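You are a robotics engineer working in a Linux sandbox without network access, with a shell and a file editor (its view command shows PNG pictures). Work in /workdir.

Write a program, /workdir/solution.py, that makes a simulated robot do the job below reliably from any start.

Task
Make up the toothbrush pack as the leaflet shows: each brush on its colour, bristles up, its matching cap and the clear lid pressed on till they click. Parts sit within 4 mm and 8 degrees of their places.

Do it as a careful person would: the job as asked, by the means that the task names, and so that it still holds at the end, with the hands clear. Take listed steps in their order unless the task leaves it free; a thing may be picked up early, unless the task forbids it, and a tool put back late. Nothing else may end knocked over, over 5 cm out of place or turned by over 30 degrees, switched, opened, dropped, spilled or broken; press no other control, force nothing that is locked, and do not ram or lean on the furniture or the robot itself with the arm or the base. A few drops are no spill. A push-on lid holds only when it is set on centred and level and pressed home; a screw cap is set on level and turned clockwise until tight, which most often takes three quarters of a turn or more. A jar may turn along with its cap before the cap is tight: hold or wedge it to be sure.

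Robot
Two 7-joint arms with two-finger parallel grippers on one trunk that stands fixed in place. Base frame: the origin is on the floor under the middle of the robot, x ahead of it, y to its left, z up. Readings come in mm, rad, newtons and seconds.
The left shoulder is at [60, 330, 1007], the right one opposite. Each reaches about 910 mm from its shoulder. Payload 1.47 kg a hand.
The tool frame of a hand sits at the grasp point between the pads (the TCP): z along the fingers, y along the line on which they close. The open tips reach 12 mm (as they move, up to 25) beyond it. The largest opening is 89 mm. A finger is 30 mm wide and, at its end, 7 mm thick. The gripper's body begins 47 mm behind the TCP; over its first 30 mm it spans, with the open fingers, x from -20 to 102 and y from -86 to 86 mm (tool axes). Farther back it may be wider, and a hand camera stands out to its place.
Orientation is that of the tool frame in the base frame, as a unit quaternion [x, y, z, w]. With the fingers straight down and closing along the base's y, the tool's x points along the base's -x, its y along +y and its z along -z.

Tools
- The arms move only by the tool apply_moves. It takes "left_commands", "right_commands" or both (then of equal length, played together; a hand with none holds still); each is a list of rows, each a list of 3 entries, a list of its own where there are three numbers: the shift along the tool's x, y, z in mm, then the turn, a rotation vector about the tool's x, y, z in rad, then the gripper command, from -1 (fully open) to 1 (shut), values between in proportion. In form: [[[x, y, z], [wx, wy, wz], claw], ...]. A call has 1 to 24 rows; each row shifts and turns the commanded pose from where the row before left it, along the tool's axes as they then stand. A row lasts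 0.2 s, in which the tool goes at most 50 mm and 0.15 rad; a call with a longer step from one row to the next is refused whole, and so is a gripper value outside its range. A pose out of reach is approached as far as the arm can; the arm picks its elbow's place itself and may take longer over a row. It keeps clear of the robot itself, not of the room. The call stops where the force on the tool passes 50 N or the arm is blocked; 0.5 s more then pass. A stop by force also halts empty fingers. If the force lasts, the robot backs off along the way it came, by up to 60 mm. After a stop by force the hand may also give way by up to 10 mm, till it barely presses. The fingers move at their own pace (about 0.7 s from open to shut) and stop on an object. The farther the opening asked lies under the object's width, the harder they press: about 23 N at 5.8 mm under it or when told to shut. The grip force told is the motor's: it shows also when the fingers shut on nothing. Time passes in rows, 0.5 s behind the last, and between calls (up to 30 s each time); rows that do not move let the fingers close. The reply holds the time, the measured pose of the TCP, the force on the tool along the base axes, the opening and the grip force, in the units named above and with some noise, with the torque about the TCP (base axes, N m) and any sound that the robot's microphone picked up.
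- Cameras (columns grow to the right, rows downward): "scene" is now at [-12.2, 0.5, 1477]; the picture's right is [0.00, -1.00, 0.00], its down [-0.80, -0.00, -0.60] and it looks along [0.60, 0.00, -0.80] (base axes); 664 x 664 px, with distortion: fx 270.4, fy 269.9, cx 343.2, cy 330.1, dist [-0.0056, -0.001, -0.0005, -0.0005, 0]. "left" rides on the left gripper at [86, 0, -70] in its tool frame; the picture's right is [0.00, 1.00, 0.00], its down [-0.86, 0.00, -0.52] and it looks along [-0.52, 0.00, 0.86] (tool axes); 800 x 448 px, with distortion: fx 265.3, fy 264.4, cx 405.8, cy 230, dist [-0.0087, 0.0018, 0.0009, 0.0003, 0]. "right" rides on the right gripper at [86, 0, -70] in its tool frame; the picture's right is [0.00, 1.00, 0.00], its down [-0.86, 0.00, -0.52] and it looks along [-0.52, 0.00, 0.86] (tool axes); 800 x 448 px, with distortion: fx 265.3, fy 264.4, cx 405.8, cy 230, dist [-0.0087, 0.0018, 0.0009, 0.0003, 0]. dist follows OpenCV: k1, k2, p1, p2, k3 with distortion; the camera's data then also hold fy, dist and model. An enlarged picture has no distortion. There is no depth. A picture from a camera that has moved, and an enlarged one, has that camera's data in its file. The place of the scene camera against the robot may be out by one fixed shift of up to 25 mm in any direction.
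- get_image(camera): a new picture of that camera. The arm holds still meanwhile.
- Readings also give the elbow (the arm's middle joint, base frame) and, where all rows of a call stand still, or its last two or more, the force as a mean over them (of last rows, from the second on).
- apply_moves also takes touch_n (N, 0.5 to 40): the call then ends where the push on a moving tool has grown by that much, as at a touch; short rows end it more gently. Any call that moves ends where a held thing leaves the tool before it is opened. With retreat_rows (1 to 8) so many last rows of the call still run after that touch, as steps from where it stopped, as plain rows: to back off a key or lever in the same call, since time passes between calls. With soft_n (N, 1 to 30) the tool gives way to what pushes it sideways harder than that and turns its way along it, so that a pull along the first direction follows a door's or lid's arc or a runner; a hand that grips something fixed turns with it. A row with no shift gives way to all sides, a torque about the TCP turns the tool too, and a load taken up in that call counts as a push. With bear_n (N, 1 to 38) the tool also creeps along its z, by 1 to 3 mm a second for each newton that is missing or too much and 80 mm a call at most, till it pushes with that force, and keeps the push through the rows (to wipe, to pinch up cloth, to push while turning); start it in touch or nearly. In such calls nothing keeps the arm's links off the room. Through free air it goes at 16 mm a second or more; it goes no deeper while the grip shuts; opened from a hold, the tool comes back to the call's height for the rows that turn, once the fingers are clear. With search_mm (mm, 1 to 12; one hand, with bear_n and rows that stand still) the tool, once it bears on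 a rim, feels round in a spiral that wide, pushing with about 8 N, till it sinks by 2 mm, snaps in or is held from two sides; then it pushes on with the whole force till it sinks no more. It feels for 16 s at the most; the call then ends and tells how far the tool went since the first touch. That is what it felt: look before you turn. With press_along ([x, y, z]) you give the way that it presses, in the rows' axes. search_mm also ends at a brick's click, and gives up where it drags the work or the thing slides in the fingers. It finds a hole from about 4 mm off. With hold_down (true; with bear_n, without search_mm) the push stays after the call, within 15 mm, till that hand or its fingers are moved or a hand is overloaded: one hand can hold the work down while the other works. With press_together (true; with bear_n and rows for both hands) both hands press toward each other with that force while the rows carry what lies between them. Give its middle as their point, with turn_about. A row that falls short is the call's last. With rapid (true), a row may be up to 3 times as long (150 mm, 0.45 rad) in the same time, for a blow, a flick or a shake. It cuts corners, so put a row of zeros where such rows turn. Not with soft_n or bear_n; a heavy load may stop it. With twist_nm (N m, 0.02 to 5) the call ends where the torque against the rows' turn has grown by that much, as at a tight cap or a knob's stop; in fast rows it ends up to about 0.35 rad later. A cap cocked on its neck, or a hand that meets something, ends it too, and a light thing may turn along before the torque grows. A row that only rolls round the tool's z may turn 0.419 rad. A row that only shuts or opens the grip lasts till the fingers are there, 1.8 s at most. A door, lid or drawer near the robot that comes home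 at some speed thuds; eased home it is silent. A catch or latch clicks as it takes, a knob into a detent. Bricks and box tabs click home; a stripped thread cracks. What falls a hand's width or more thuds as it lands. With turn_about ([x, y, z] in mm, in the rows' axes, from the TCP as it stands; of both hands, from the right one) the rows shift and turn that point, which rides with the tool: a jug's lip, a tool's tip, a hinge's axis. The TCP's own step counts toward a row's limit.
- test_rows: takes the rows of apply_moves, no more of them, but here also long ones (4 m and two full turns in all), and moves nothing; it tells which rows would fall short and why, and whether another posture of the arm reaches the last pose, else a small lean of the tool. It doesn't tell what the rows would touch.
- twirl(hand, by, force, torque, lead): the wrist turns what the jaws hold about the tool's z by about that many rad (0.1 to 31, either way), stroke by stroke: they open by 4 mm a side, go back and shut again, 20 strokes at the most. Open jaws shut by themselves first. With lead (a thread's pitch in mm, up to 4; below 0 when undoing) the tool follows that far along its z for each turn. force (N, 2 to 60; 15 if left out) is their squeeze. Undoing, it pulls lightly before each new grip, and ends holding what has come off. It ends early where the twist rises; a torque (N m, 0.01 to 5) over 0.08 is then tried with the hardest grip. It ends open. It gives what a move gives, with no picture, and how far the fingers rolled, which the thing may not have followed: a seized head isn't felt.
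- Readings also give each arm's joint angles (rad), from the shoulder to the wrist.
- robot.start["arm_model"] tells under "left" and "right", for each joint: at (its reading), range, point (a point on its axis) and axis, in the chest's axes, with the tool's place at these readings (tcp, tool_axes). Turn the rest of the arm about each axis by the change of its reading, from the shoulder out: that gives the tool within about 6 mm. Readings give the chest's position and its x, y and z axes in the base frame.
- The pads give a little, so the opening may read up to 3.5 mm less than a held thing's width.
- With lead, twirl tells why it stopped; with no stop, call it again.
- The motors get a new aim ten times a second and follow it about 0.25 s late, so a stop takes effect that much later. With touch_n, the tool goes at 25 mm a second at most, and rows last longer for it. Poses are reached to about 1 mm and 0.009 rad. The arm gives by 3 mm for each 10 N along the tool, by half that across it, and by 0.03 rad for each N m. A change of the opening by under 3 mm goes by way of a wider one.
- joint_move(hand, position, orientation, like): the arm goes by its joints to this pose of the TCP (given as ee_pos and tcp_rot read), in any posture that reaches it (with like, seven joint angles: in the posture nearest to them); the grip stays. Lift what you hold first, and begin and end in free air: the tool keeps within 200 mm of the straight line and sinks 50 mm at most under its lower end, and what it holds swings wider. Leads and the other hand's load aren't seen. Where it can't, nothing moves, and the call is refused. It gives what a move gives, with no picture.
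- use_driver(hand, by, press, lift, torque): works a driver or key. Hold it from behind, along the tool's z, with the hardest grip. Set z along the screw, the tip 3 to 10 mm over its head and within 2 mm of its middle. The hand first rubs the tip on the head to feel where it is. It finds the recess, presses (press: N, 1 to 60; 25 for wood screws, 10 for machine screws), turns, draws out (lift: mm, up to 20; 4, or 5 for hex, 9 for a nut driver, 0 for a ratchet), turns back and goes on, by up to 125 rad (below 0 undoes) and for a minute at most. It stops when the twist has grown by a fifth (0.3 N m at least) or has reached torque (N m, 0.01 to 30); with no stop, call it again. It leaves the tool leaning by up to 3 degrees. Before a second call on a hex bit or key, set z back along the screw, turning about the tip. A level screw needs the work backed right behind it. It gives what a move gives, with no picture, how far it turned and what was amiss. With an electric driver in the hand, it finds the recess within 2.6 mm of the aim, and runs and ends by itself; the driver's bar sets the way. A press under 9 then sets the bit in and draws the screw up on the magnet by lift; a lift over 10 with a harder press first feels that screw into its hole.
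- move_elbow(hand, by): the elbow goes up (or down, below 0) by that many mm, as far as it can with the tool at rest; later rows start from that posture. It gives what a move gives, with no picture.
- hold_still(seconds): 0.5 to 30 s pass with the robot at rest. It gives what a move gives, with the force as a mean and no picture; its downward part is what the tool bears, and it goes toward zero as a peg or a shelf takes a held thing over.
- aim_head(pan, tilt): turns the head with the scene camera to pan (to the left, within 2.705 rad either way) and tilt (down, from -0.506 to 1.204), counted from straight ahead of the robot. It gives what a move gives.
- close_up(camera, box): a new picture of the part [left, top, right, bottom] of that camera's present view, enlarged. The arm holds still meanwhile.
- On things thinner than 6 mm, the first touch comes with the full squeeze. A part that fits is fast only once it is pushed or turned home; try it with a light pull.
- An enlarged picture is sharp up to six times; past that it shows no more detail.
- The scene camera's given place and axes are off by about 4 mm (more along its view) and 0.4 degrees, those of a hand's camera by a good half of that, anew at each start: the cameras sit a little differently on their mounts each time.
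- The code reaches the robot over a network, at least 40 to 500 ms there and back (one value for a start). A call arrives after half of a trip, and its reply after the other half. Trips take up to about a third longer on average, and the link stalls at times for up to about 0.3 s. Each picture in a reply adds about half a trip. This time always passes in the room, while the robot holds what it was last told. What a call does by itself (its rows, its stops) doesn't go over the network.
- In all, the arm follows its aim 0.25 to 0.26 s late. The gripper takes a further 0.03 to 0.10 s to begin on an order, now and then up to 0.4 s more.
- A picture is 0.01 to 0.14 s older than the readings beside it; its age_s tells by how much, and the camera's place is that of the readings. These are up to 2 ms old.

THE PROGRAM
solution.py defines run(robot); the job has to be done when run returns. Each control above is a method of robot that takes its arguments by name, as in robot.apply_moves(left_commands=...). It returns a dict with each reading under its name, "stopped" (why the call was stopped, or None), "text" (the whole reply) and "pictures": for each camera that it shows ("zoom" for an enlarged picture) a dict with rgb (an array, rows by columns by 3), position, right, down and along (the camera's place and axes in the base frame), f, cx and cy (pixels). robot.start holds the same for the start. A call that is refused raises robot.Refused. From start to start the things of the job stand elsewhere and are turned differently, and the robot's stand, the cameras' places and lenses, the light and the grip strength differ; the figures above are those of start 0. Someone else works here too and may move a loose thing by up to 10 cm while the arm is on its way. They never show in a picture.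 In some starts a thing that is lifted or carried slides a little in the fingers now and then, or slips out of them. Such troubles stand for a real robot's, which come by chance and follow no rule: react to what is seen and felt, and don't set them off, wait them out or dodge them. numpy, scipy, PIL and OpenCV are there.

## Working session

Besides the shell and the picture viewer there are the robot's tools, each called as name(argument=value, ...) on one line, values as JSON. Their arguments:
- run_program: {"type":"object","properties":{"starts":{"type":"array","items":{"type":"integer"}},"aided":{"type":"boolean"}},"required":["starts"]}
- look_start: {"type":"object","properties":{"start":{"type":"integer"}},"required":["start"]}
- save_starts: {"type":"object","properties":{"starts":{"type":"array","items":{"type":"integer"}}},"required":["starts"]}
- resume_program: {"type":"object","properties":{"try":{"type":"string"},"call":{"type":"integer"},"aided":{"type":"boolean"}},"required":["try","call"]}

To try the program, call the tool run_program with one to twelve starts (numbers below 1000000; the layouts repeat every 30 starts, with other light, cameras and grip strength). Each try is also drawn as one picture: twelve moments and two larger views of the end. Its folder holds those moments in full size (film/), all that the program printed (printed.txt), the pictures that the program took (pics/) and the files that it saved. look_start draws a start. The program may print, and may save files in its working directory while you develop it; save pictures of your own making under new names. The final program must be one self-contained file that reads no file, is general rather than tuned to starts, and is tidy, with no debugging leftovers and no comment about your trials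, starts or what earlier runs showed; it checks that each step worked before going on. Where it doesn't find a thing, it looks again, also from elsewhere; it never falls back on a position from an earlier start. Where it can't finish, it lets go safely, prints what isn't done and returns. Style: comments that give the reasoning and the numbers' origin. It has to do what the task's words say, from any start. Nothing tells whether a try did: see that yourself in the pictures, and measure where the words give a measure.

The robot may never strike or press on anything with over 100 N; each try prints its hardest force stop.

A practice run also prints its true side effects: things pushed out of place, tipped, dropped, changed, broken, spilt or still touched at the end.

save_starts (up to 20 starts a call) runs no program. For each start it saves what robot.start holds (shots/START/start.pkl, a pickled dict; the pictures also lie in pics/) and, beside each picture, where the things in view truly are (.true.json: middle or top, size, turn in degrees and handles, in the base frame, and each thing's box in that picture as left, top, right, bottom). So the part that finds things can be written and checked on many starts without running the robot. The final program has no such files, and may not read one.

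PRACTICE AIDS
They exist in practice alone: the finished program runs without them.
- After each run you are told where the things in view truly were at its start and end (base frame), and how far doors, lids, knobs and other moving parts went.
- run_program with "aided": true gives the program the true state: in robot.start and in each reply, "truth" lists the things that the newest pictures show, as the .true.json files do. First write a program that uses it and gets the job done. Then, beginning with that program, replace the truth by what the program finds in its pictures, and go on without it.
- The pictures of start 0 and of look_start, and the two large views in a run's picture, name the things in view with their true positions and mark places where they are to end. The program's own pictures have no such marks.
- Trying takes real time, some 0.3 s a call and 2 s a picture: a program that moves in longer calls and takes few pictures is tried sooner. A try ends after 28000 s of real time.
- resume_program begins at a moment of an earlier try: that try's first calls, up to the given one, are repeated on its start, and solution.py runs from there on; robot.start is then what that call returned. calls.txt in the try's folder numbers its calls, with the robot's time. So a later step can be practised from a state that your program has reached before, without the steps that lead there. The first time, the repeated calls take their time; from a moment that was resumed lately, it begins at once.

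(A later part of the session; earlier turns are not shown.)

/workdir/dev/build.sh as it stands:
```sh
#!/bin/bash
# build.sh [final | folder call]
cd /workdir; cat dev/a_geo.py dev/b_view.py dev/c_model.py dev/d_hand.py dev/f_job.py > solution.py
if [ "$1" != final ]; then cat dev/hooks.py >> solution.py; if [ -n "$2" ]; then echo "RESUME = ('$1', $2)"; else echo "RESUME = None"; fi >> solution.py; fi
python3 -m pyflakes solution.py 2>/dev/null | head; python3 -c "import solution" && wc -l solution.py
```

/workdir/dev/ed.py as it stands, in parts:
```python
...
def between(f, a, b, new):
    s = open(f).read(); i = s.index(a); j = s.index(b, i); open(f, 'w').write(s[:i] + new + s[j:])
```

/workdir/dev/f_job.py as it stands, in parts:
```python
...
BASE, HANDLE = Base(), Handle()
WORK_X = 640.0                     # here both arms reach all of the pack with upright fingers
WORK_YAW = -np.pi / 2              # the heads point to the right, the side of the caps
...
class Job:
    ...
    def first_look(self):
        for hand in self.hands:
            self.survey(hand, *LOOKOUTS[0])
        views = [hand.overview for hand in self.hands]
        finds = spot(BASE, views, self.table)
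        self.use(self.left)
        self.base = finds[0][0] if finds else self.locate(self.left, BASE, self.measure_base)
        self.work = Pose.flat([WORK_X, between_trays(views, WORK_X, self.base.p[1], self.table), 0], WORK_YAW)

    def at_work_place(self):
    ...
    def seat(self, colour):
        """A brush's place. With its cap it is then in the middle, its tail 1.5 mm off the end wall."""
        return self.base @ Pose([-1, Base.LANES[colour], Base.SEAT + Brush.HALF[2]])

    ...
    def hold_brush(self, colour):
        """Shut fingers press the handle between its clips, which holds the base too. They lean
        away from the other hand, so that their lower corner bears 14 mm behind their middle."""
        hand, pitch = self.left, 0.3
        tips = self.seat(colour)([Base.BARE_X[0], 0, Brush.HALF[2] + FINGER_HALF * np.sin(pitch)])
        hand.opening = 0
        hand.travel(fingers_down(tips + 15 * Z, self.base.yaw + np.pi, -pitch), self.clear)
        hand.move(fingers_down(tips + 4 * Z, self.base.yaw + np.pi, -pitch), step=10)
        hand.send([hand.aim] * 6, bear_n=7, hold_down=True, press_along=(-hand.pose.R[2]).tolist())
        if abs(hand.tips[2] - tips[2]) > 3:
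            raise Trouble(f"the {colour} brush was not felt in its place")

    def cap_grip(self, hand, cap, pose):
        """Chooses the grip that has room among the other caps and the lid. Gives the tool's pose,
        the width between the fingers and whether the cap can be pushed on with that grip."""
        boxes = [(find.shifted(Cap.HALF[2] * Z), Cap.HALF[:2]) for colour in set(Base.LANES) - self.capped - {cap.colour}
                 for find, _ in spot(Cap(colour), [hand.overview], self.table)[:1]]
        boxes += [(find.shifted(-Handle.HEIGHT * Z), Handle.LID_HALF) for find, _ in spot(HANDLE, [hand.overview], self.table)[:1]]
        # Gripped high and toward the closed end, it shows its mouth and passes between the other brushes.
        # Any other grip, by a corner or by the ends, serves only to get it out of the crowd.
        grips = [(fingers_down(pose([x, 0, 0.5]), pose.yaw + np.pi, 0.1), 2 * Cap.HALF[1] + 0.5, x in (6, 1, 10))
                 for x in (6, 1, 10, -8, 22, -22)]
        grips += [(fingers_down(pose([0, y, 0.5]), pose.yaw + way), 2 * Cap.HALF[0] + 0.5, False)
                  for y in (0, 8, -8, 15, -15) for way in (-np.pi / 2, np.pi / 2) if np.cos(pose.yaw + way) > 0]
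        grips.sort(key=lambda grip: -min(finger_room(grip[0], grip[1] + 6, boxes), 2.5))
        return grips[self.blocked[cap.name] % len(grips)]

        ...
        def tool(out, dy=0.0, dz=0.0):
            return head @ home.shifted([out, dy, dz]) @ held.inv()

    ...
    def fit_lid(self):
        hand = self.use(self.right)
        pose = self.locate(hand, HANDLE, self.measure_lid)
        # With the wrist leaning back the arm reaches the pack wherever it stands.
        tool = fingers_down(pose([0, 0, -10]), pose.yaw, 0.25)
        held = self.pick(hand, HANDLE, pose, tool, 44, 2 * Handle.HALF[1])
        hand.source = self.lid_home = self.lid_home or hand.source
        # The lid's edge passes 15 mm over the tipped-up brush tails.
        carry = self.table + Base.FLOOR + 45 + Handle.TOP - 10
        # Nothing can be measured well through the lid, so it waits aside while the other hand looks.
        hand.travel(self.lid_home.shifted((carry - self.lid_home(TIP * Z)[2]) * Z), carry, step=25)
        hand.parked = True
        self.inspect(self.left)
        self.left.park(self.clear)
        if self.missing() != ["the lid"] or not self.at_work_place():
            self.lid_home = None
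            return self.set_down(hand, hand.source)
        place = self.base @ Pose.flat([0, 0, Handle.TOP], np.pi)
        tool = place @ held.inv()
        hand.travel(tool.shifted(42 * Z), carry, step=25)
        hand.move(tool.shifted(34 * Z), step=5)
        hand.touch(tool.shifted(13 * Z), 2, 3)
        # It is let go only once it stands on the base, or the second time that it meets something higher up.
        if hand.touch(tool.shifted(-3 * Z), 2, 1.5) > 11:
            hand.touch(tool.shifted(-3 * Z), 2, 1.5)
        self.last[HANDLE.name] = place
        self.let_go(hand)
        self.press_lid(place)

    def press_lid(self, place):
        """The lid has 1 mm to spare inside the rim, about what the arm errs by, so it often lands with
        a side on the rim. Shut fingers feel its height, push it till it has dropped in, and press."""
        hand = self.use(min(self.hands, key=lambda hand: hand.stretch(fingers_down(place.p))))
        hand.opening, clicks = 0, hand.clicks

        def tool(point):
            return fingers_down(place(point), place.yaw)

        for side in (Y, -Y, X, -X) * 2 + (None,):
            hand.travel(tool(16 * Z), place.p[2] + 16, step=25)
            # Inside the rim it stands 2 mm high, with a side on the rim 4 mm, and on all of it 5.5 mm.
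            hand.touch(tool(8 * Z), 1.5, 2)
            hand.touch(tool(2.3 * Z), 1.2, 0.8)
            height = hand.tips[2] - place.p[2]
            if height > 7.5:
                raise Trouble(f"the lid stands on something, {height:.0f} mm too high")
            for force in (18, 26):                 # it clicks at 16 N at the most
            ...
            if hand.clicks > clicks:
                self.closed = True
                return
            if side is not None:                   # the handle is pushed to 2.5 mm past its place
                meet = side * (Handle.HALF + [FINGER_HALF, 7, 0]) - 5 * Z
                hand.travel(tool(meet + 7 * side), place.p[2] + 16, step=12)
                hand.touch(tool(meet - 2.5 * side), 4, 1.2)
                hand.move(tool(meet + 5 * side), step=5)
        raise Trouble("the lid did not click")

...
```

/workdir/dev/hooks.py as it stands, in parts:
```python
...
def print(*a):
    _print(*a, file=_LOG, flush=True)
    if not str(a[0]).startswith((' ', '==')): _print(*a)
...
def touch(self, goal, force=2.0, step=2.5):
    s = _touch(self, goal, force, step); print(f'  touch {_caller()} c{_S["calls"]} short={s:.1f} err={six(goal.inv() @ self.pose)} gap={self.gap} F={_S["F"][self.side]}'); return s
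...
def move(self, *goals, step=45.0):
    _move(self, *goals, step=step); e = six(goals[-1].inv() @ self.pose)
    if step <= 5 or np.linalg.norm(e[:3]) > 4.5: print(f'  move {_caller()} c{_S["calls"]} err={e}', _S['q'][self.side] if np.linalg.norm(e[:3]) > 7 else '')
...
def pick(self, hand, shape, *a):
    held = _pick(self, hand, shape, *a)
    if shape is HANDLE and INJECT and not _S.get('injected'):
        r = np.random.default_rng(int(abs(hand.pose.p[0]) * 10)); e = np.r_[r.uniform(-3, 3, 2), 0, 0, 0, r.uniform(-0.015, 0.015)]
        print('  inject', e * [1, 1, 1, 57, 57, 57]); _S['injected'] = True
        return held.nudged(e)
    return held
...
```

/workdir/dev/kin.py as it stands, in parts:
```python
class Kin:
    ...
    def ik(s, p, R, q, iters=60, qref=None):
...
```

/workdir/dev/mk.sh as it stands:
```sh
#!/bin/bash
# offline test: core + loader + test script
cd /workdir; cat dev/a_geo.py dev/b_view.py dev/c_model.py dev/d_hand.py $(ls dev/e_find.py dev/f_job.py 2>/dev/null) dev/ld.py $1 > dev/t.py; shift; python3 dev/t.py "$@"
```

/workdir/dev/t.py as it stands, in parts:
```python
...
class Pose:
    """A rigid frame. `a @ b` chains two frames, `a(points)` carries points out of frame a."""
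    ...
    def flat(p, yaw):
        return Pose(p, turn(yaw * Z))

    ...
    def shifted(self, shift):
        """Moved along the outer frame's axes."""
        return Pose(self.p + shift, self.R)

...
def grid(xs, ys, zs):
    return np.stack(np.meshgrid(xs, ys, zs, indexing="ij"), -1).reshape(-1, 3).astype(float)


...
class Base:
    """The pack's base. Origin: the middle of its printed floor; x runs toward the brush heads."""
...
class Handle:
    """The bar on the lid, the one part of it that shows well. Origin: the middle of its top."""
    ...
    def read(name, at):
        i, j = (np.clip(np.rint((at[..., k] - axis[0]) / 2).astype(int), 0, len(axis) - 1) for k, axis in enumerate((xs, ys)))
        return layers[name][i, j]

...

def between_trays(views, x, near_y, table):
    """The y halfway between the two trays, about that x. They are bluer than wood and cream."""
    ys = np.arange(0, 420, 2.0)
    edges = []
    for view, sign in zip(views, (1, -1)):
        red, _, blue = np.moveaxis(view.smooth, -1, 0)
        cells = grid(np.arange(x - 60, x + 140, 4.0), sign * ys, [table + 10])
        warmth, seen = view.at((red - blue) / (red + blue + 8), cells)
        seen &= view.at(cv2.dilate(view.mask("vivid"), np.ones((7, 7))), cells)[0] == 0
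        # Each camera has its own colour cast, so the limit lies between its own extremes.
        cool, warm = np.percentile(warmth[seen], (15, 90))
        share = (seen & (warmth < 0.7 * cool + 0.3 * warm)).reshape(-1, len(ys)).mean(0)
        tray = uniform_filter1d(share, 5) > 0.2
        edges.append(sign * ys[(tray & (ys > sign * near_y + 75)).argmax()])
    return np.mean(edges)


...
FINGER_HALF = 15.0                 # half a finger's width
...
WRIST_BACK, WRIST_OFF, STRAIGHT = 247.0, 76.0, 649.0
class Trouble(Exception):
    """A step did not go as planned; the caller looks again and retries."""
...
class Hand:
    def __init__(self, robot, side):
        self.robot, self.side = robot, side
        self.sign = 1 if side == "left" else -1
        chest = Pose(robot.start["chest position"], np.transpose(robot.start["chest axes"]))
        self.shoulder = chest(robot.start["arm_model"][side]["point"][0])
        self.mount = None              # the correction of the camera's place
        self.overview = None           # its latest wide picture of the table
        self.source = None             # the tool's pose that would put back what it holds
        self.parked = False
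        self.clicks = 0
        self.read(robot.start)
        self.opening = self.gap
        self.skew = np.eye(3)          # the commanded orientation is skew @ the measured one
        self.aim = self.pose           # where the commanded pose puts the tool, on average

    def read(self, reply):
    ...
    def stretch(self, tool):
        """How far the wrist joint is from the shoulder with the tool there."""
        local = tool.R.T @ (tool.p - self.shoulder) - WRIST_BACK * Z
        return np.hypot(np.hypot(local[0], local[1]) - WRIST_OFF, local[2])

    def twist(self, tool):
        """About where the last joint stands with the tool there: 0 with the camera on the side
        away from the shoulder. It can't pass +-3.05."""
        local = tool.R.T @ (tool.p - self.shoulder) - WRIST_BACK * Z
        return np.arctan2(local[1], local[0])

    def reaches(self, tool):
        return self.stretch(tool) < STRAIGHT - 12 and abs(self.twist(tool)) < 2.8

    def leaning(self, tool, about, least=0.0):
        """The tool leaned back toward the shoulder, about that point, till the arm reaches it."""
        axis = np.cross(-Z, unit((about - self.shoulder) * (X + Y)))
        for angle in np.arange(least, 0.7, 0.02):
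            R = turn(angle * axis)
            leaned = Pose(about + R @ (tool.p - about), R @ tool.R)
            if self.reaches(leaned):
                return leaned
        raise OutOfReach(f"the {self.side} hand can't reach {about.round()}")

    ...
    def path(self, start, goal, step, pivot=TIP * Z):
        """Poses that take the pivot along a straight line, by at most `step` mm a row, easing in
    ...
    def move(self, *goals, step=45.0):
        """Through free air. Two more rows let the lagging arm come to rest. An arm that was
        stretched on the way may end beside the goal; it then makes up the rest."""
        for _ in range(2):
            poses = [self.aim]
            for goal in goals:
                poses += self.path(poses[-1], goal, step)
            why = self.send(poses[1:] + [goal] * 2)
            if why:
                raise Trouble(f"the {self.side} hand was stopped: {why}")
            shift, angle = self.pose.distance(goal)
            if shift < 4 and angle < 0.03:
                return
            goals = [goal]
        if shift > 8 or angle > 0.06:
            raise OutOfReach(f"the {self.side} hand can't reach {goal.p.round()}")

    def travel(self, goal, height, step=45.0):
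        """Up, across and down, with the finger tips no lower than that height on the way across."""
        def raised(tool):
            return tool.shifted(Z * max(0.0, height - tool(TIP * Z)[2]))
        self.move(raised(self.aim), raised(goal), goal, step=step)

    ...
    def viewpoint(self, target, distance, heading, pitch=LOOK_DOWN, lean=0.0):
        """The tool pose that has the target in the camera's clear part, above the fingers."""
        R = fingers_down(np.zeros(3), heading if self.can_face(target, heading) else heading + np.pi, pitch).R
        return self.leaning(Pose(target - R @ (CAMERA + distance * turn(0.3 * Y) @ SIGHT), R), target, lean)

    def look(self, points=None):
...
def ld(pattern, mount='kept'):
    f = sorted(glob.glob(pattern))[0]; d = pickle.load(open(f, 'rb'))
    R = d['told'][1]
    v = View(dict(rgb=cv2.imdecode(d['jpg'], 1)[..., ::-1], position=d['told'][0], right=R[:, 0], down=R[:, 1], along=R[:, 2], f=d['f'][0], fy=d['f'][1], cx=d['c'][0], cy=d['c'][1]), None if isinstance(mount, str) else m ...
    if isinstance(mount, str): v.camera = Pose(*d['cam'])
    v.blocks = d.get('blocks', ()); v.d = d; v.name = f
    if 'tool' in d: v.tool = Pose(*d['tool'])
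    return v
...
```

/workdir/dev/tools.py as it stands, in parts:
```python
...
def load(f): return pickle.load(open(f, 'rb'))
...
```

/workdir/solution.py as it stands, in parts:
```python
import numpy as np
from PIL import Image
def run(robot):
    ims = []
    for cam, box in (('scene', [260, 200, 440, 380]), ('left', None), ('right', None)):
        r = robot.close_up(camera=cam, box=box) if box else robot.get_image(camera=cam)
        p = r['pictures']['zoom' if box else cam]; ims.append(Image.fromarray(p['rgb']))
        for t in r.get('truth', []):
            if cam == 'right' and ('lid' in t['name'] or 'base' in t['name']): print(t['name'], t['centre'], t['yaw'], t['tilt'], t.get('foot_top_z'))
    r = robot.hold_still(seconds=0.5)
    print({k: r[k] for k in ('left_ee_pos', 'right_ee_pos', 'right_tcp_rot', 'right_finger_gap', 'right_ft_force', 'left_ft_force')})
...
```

```bash
cd /workdir && cat dev/kin.py | head -63; python3 - <<'E'
import pickle
s=pickle.load(open('/workdir/shots/25/start.pkl','rb')) if __import__('os').path.exists('/workdir/shots/25/start.pkl') else None
m=s['arm_model']['left']
for k in m: print(k, m[k])
print(s['chest position'])
E
ls runs/029_start25 | head -30 | tr '\n' ' '
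```

```text
class Kin:
    def __init__(s, start, side):
        m = start['arm_model'][side]
        C = np.array(start['chest axes'], float).T; c = np.array(start['chest position'], float)
        s.q0 = np.array(m['at']); s.lo, s.hi = np.array(m['range']).T
        s.pt = np.array(m['point']) @ C.T + c
        s.ax = np.array(m['axis']) @ C.T; s.ax /= np.linalg.norm(s.ax, axis=1)[:, None]
        s.tcp = C @ np.array(m['tcp']) + c
        s.Rt = Rot.from_matrix(C @ np.array(m['tool_axes']).T).as_matrix()
        s.K = [np.array([[0, -a[2], a[1]], [a[2], 0, -a[0]], [-a[1], a[0], 0]]) for a in s.ax]
        s.K2 = [k @ k for k in s.K]
    def fk(s, q):
        R = np.eye(3); t = np.zeros(3); pts = np.empty((7, 3)); axs = np.empty((7, 3))
        for i in range(7):
            pts[i] = R @ s.pt[i] + t; axs[i] = R @ s.ax[i]
            d = q[i] - s.q0[i]
            Ri = np.eye(3) + np.sin(d) * s.K[i] + (1 - np.cos(d)) * s.K2[i]
            t = t + R @ (s.pt[i] - Ri @ s.pt[i]); R = R @ Ri
        return R @ s.tcp + t, R @ s.Rt, pts, axs
    def ik(s, p, R, q, iters=60, qref=None):
        q = np.array(q, float); qref = q.copy() if qref is None else qref
        for it in range(iters):
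            pp, RR, pts, axs = s.fk(q)
            e = np.r_[p - pp, 300 * Rot.from_matrix(R @ RR.T).as_rotvec()]
            J = np.vstack([np.cross(axs, pp - pts).T, 300 * axs.T])
            Ji = J.T @ np.linalg.inv(J @ J.T + 100 * np.eye(6))
            dq = Ji @ e
            if it < iters - 15: dq += (np.eye(7) - Ji @ J) @ (0.2 * (qref - q))
            dq *= min(1, 0.4 / (np.abs(dq).max() + 1e-9))
            q = np.clip(q + dq, s.lo + 0.03, s.hi - 0.03)
        return q, np.linalg.norm(e)

def best_q(k, side, p, R, qnow):
    best = None
    az = np.arctan2(p[1] - k.pt[0][1], p[0] - k.pt[0][0])
    sg = 1 if side == 'right' else -1
    for j7 in (-2.5, 0, 2.5):
        q = np.array([sg * az, 0.6, 0, 1.3, 0, 1.2, j7])
        q, e = k.ik(p, R, q)
        c = e + 0.3 * np.abs(q - qnow).sum()
        if best is None or c < best[0]: best = (c, q, e)
    return best[1], best[2]

def jmove(A, k, p, R):
    q, e = best_q(k, A.side, np.array(p, float), R, np.array(A.rep[A.side + '_joint angles']))
    try:
        rep = A.take(A.r.joint_move(hand=A.side, position=list(map(float, p)), orientation=list(map(float, Rot.from_matrix(R).as_quat())), like=list(map(float, q))))
        print('jmove', np.round(p), 'ik', np.round(q, 2), round(e, 1), '->', A.p, rep[A.side + '_joint angles'], rep['stopped'], rep['clock'])
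        return True
    except A.r.Refused as ex:
        print('refused', np.round(p), np.round(q, 2), e, ex); return False

CAM = np.array([86., 0, -70]); ALONG = np.array([-0.5176, 0, 0.8556])
def view_pose(target, dist, yaw, pitch, roll=0.0, off=0.3):
    """hand pose that has target at dist from camera, `off` rad above the picture's middle"""
    R = down(yaw, pitch) @ Rot.from_euler('x', roll).as_matrix()
    d = Rot.from_euler('y', off).as_matrix() @ ALONG
    return np.array(target, float) - R @ (CAM + dist * d), R
def zoom(robot, cam, pic, P, half, name):
    u = proj(pic, P); h = half; w = half * 800 / 448
    box = [int(max(0, u[0] - w)), int(max(0, u[1] - h)), int(min(800, u[0] + w)), int(min(448, u[1] + h))]
    z = robot.close_up(camera=cam, box=box)['pictures']['zoom']; save(name, z); return z
at [0.17244, 0.09058, 0.19495, 1.90852, -0.0192, 1.14441, -2.76739]
range [[-3.05433, 3.05433], [-2.02458, 2.05949], [-3.05433, 3.05433], [-0.05236, 3.15905], [-3.05433, 3.05433], [-1.65806, 3.10669], [-3.05433, 3.05433]]
point [[60.0, 330.0, 0.0], [60.0, 330.0, 0.0], [86.1, 325.5, 291.8], [134.9, 306.6, 287.1], [455.5, 182.2, 216.0], [455.5, 182.2, 216.0], [526.2, 154.4, 119.0]]
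axis [[0.0, 0.0, -1.0], [0.1715, 0.9852, 0.0], [-0.0891, 0.0155, -0.9959], [0.3584, 0.9334, -0.0175], [-0.8473, 0.3331, 0.4137], [0.3658, 0.9307, 0.0], [0.0001, 0.0, 1.0]]
slides [False, False, False, False, False, False, False]
tcp [526.2, 154.4, -30.8]
tool_axes [[-1.0, 0.0004, 0.0001], [0.0004, 1.0, 0.0], [-0.0001, 0.0, -1.0]]
[-0.1, -0.1, 1007.1]
001_l_survey.pkl 002_r_survey.pkl 003_l_measure_base.pkl 004_r_measure_base.pkl 005_r_calibrate_camera.pkl 006_r_calibrate_camera.pkl 007_r_calibrate_camera.pkl 008_r_calibrate_camera.pkl 009_r_measure_base.pkl 010_l_calibrate_camera.pkl 011_l_measure_base.pkl 012_l_calibrate_camera.pkl 013_l_measure_base.pkl 014_l_calibrate_camera.pkl 015_l_measure_base.pkl 016_l_calibrate_camera.pkl 017_l_measure_base.pkl 018_l_calibrate_camera.pkl 019_l_measure_base.pkl 020_l_calibrate_camera.pkl 021_l_measure_base.pkl 022_l_calibrate_camera.pkl calls.txt film film.png log.txt pics printed.txt solution.py state0002.st 
```

```bash
cd /workdir && cat > dev/m17.py <<'E'
from scipy.spatial.transform import Rotation as Rot
exec(open('dev/kin.py').read().split('def best_q')[0])
class Rb: pass
r = Rb(); r.start = pickle.load(open('shots/25/start.pkl', 'rb'))
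h = Hand(r, 'left'); k = Kin(r.start, 'left')
for x, y in ((643, -101), (605, -105), (643, -60)):
  T = np.array([x, y - 67, 744.])
  for d, sw, p in ((300, 0, 0.3), (220, -1.2, -0.1), (220, 1.3, 0.1), (175, 0, 0.3)):
    g = h.viewpoint(T, d, sw - np.pi / 2, p)
    res = [k.ik(g.p, g.R, [0.6, 0.8, 0, 1, 0, 1.4, j], 150) for j in (-2.5, 0, 2.5)]
    q, e = min(res, key=lambda a: a[1])
    print(x, y, d, sw, g.p.round(), 'lean', np.arccos(-g.R[2, 2]).round(2), 'st', h.stretch(g).round(), 'tw', h.twist(g).round(2), q, round(e, 1))
E
bash dev/mk.sh dev/m17.py; grep -h "! c" runs/029_start28/log.txt | head -3 | cut -c1-250
```

```text
643 -101 300 0 [643. -90. 953.] lean 0.3 st 626.0 tw -0.99 [ 0.41  0.85  0.27  0.93  0.05  1.22 -1.01] 0.0
643 -101 220 -1.2 [ 642. -146.  891.] lean 0.23 st 636.0 tw -2.06 [ 0.6   1.02  0.27  0.79 -0.35  1.16 -1.94] 0.0
643 -101 220 1.3 [ 596. -154.  884.] lean 0.12 st 630.0 tw 0.47 [ 0.95  0.99 -0.45  0.88  0.35  1.22  0.34] 0.0
643 -101 175 0 [643. -97. 827.] lean 0.3 st 608.0 tw -1.02 [ 0.38  0.96  0.32  1.11 -0.01  0.94 -1.02] 0.0
605 -105 300 0 [605. -94. 953.] lean 0.3 st 597.0 tw -0.95 [ 0.4   0.69  0.29  1.2   0.07  1.1  -0.99] 0.0
605 -105 220 -1.2 [ 611. -155.  891.] lean 0.17 st 634.0 tw -2.02 [ 0.63  1.    0.27  0.81 -0.34  1.22 -1.9 ] 0.0
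605 -105 220 1.3 [ 560. -159.  885.] lean 0.1 st 613.0 tw 0.51 [ 1.06  0.9  -0.5   1.06  0.37  1.18  0.35] 0.0
605 -105 175 0 [ 605. -101.  827.] lean 0.3 st 578.0 tw -0.99 [ 0.36  0.83  0.36  1.34 -0.02  0.83 -0.98] 0.0
643 -60 300 0 [643. -49. 953.] lean 0.3 st 607.0 tw -1.04 [ 0.33  0.73  0.28  1.12  0.08  1.16 -1.07] 0.0
643 -60 220 -1.2 [ 648. -111.  891.] lean 0.17 st 634.0 tw -2.1 [ 0.71  0.98 -0.09  0.83 -0.01  1.18 -2.1 ] 0.0
643 -60 220 1.3 [ 598. -114.  885.] lean 0.1 st 611.0 tw 0.43 [ 0.74  0.83 -0.07  1.09  0.01  1.13  0.42] 0.0
643 -60 175 0 [643. -56. 827.] lean 0.3 st 588.0 tw -1.08 [ 0.29  0.87  0.34  1.28  0.    0.88 -1.08] 0.0
  ! c44 apply_moves None ['left hand out of reach, approached as far as the arm can: row 7 (row 7: the arm is stretched; short by 4.0 mm and 0.035 rad)']
  ! c45 apply_moves None ['left hand out of reach, approached as far as the arm can: row 2 (row 2: the arm is stretched; short by 5.0 mm and 0.07 rad)']
  ! c52 apply_moves None ['left hand out of reach, approached as far as the arm can: row 6 (row 6: the arm is stretched; short by 6.0 mm and 0.087 rad)']
```

```bash
cd /workdir && cat > /tmp/e.py <<'E'
import sys; sys.path.insert(0,'dev'); from ed import *
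sub(M, '''def between_trays(views, x, near_y, table):
    """The y halfway between the two trays, about that x. They are bluer than wood and cream."""''', '''def between_trays(views, xs, near_y, table):
    """The y halfway between the two trays, over that range of x. They are bluer than wood and cream."""''')
sub(M, "grid(np.arange(x - 60, x + 140, 4.0), sign * ys", "grid(np.arange(*xs, 4.0), sign * ys")
sub(J, '''        self.work = Pose.flat([WORK_X, between_trays(views, WORK_X, self.base.p[1], self.table), 0], WORK_YAW)
''', '''        y = between_trays(views, (WORK_X - 80, WORK_X + 80), self.base.p[1], self.table)
        # The left hand works on all of the pack: on the right side that must stand nearer.
        self.work = Pose.flat([WORK_X + 0.45 * min(y, 0), y, 0], WORK_YAW)
''')
sub(H, '''        self.clicks = 0
''', '''        self.clicks = 0
        self.slack = 14.0              # how far short of straight the arm is kept; it grows where that was too little
''')
between(H, '    def reaches(self, tool):', '        axis = np.cross', '''    def reaches(self, tool, spare=0.0):
        return self.stretch(tool) < STRAIGHT - self.slack - spare and abs(self.twist(tool)) < 2.8

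    def leaning(self, tool, about, least=0.0, spare=0.0):
        """The tool leaned back toward the shoulder, about that point, till the arm reaches it."""
''')
sub(H, "if self.reaches(leaned):", "if self.reaches(leaned, spare):")
sub(H, "target, lean)\n", "target, lean, 15)\n")
sub(H, '''        if shift > 8 or angle > 0.06:
''', '''        if shift > 8 or angle > 0.06:
            self.slack = min(self.slack + 8, 40)
''')
# the two wrists
sub(J, '''        away from the other hand, so that their lower corner bears 14 mm behind their middle."""
        hand, pitch = self.left, 0.3
        tips = self.seat(colour)([Base.BARE_X[0], 0,''', '''        back so far that the other hand's camera stays 15 mm off this wrist; their lower corner bears."""
        hand, pitch = self.left, 0.43
        tips = self.seat(colour)([Base.BARE_X[0] - 4, 0,''')
sub(J, "x in (6, 1, 10))\n                 for x in (6, 1, 10, -8, 22, -22)]", "x in (6, 10, 2))\n                 for x in (6, 10, 2, -8, 22, -22)]")
between(J, '''        hand.move(tool.shifted(34 * Z), step=5)''', '''        self.last[HANDLE.name] = place''', '''        # Its end has to pass behind the wall at the brushes' tails, 17 mm high, with about 1 mm to spare.
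        for back, height in ((0.4, 34), (2.0, 21)):
            goal = tool.shifted(back * place.R[:, 0])
            hand.move(goal.shifted(height * Z), step=5)
            hand.touch(goal.shifted(11 * Z), 2, 2.5)
            if hand.touch(goal.shifted(-3 * Z), 2, 1.5) < 13:
                break
''')
between(J, '''        for side in (Y, -Y, X, -X) * 2 + (None,):''', '''        raise Trouble("the lid did not click")''', '''        for side in (Y, -Y, X, -X, None):
            hand.travel(tool(18 * Z), place.p[2] + 18, step=25)
            # Inside the rim it is felt 2 mm high, with one side on the rim 4 mm, with more of them 7 mm.
            hand.touch(tool(9 * Z), 1.5, 2)
            hand.touch(tool(2.3 * Z), 1.2, 0.8)
            height = hand.tips[2] - place.p[2]
            if height > 13:
                raise Trouble(f"the lid stands on something, {height:.0f} mm too high")
            for force in (18, 26) * int(height < 3.1):     # it clicks at 16 N at the most
                if hand.touch(tool(-14 * Z), force, 2) < 8:
                    raise Trouble("the lid's handle is not where it was let go")
                if hand.clicks > clicks:
                    break
            hand.move(hand.aim.shifted(16 * Z), step=10)
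            if hand.clicks > clicks:
                self.closed = True
                return
            if side is not None:                   # the finger's end pushes the handle to 3 mm past its place
                meet = side * (Handle.HALF + [FINGER_HALF, 7, 0]) + (height - 6) * Z
                hand.travel(tool(meet + 8 * side), place.p[2] + 18, step=12)
                hand.touch(tool(meet - 3 * side), 4, 1.2)
                hand.move(tool(meet + 5 * side), step=5)
''')
sub(K, "r.uniform(-3, 3, 2), 0, 0, 0, r.uniform(-0.015, 0.015)", "r.uniform(-1.5, 1.5, 2), 0, 0, 0, r.uniform(-0.008, 0.008)")
E
python3 /tmp/e.py; cat > dev/m18.py <<'E'
for r in sorted(glob.glob('runs/02[579]_*')):
    vs = [ld(r + '/001_*'), ld(r + '/002_*')]
    T = {t['name']: t for v in vs for t in v.d['truth']}
    b = T['toothbrush pack base']['centre']
    y = between_trays(vs, (560, 720), b[1], 740); x = 640 + 0.45 * min(y, 0)
    out = []
    for n, sg in (('toothbrush tray', 1), ('cap tray', -1)):
        t = T[n]; P = Pose.flat(t['centre'], np.radians(t['yaw']))(grid(*[np.linspace(-s / 2, s / 2, 80) for s in t['size'][:2]], [0]))
        P = P[abs(P[:, 0] - x) < 78]; out.append(round(float((sg * (P[:, 1] - y)).min() - 107)))
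    print(r[-7:], round(x), y, out, end=' | ')
E
bash dev/mk.sh dev/m18.py
```

```text
start11 638 -5.0 [54, 65] | start12 640 46.0 [61, 66] | start13 640 28.0 [41, 48] | start14 640 34.0 [50, 54] | start15 640 103.0 [63, 57] | start16 631 -20.0 [40, 50] | start17 613 -60.0 [59, 60] | start18 639 -3.0 [60, 67] | start19 640 -1.0 [60, 69] | start20 640 23.0 [39, 43] | start15 640 103.0 [63, 57] | start21 627 -28.0 [35, 42] | start22 636 -8.0 [52, 62] | start23 640 47.0 [67, 67] | start24 631 -20.0 [50, 50] | start25 595 -99.0 [67, 71] | start26 640 92.0 [53, 62] | start27 636 -9.0 [55, 61] | start28 588 -115.0 [94, 83] | start29 629 -25.0 [44, 45] | 
```

```bash
cd /workdir && dev/build.sh
```

```text
1360 solution.py
```

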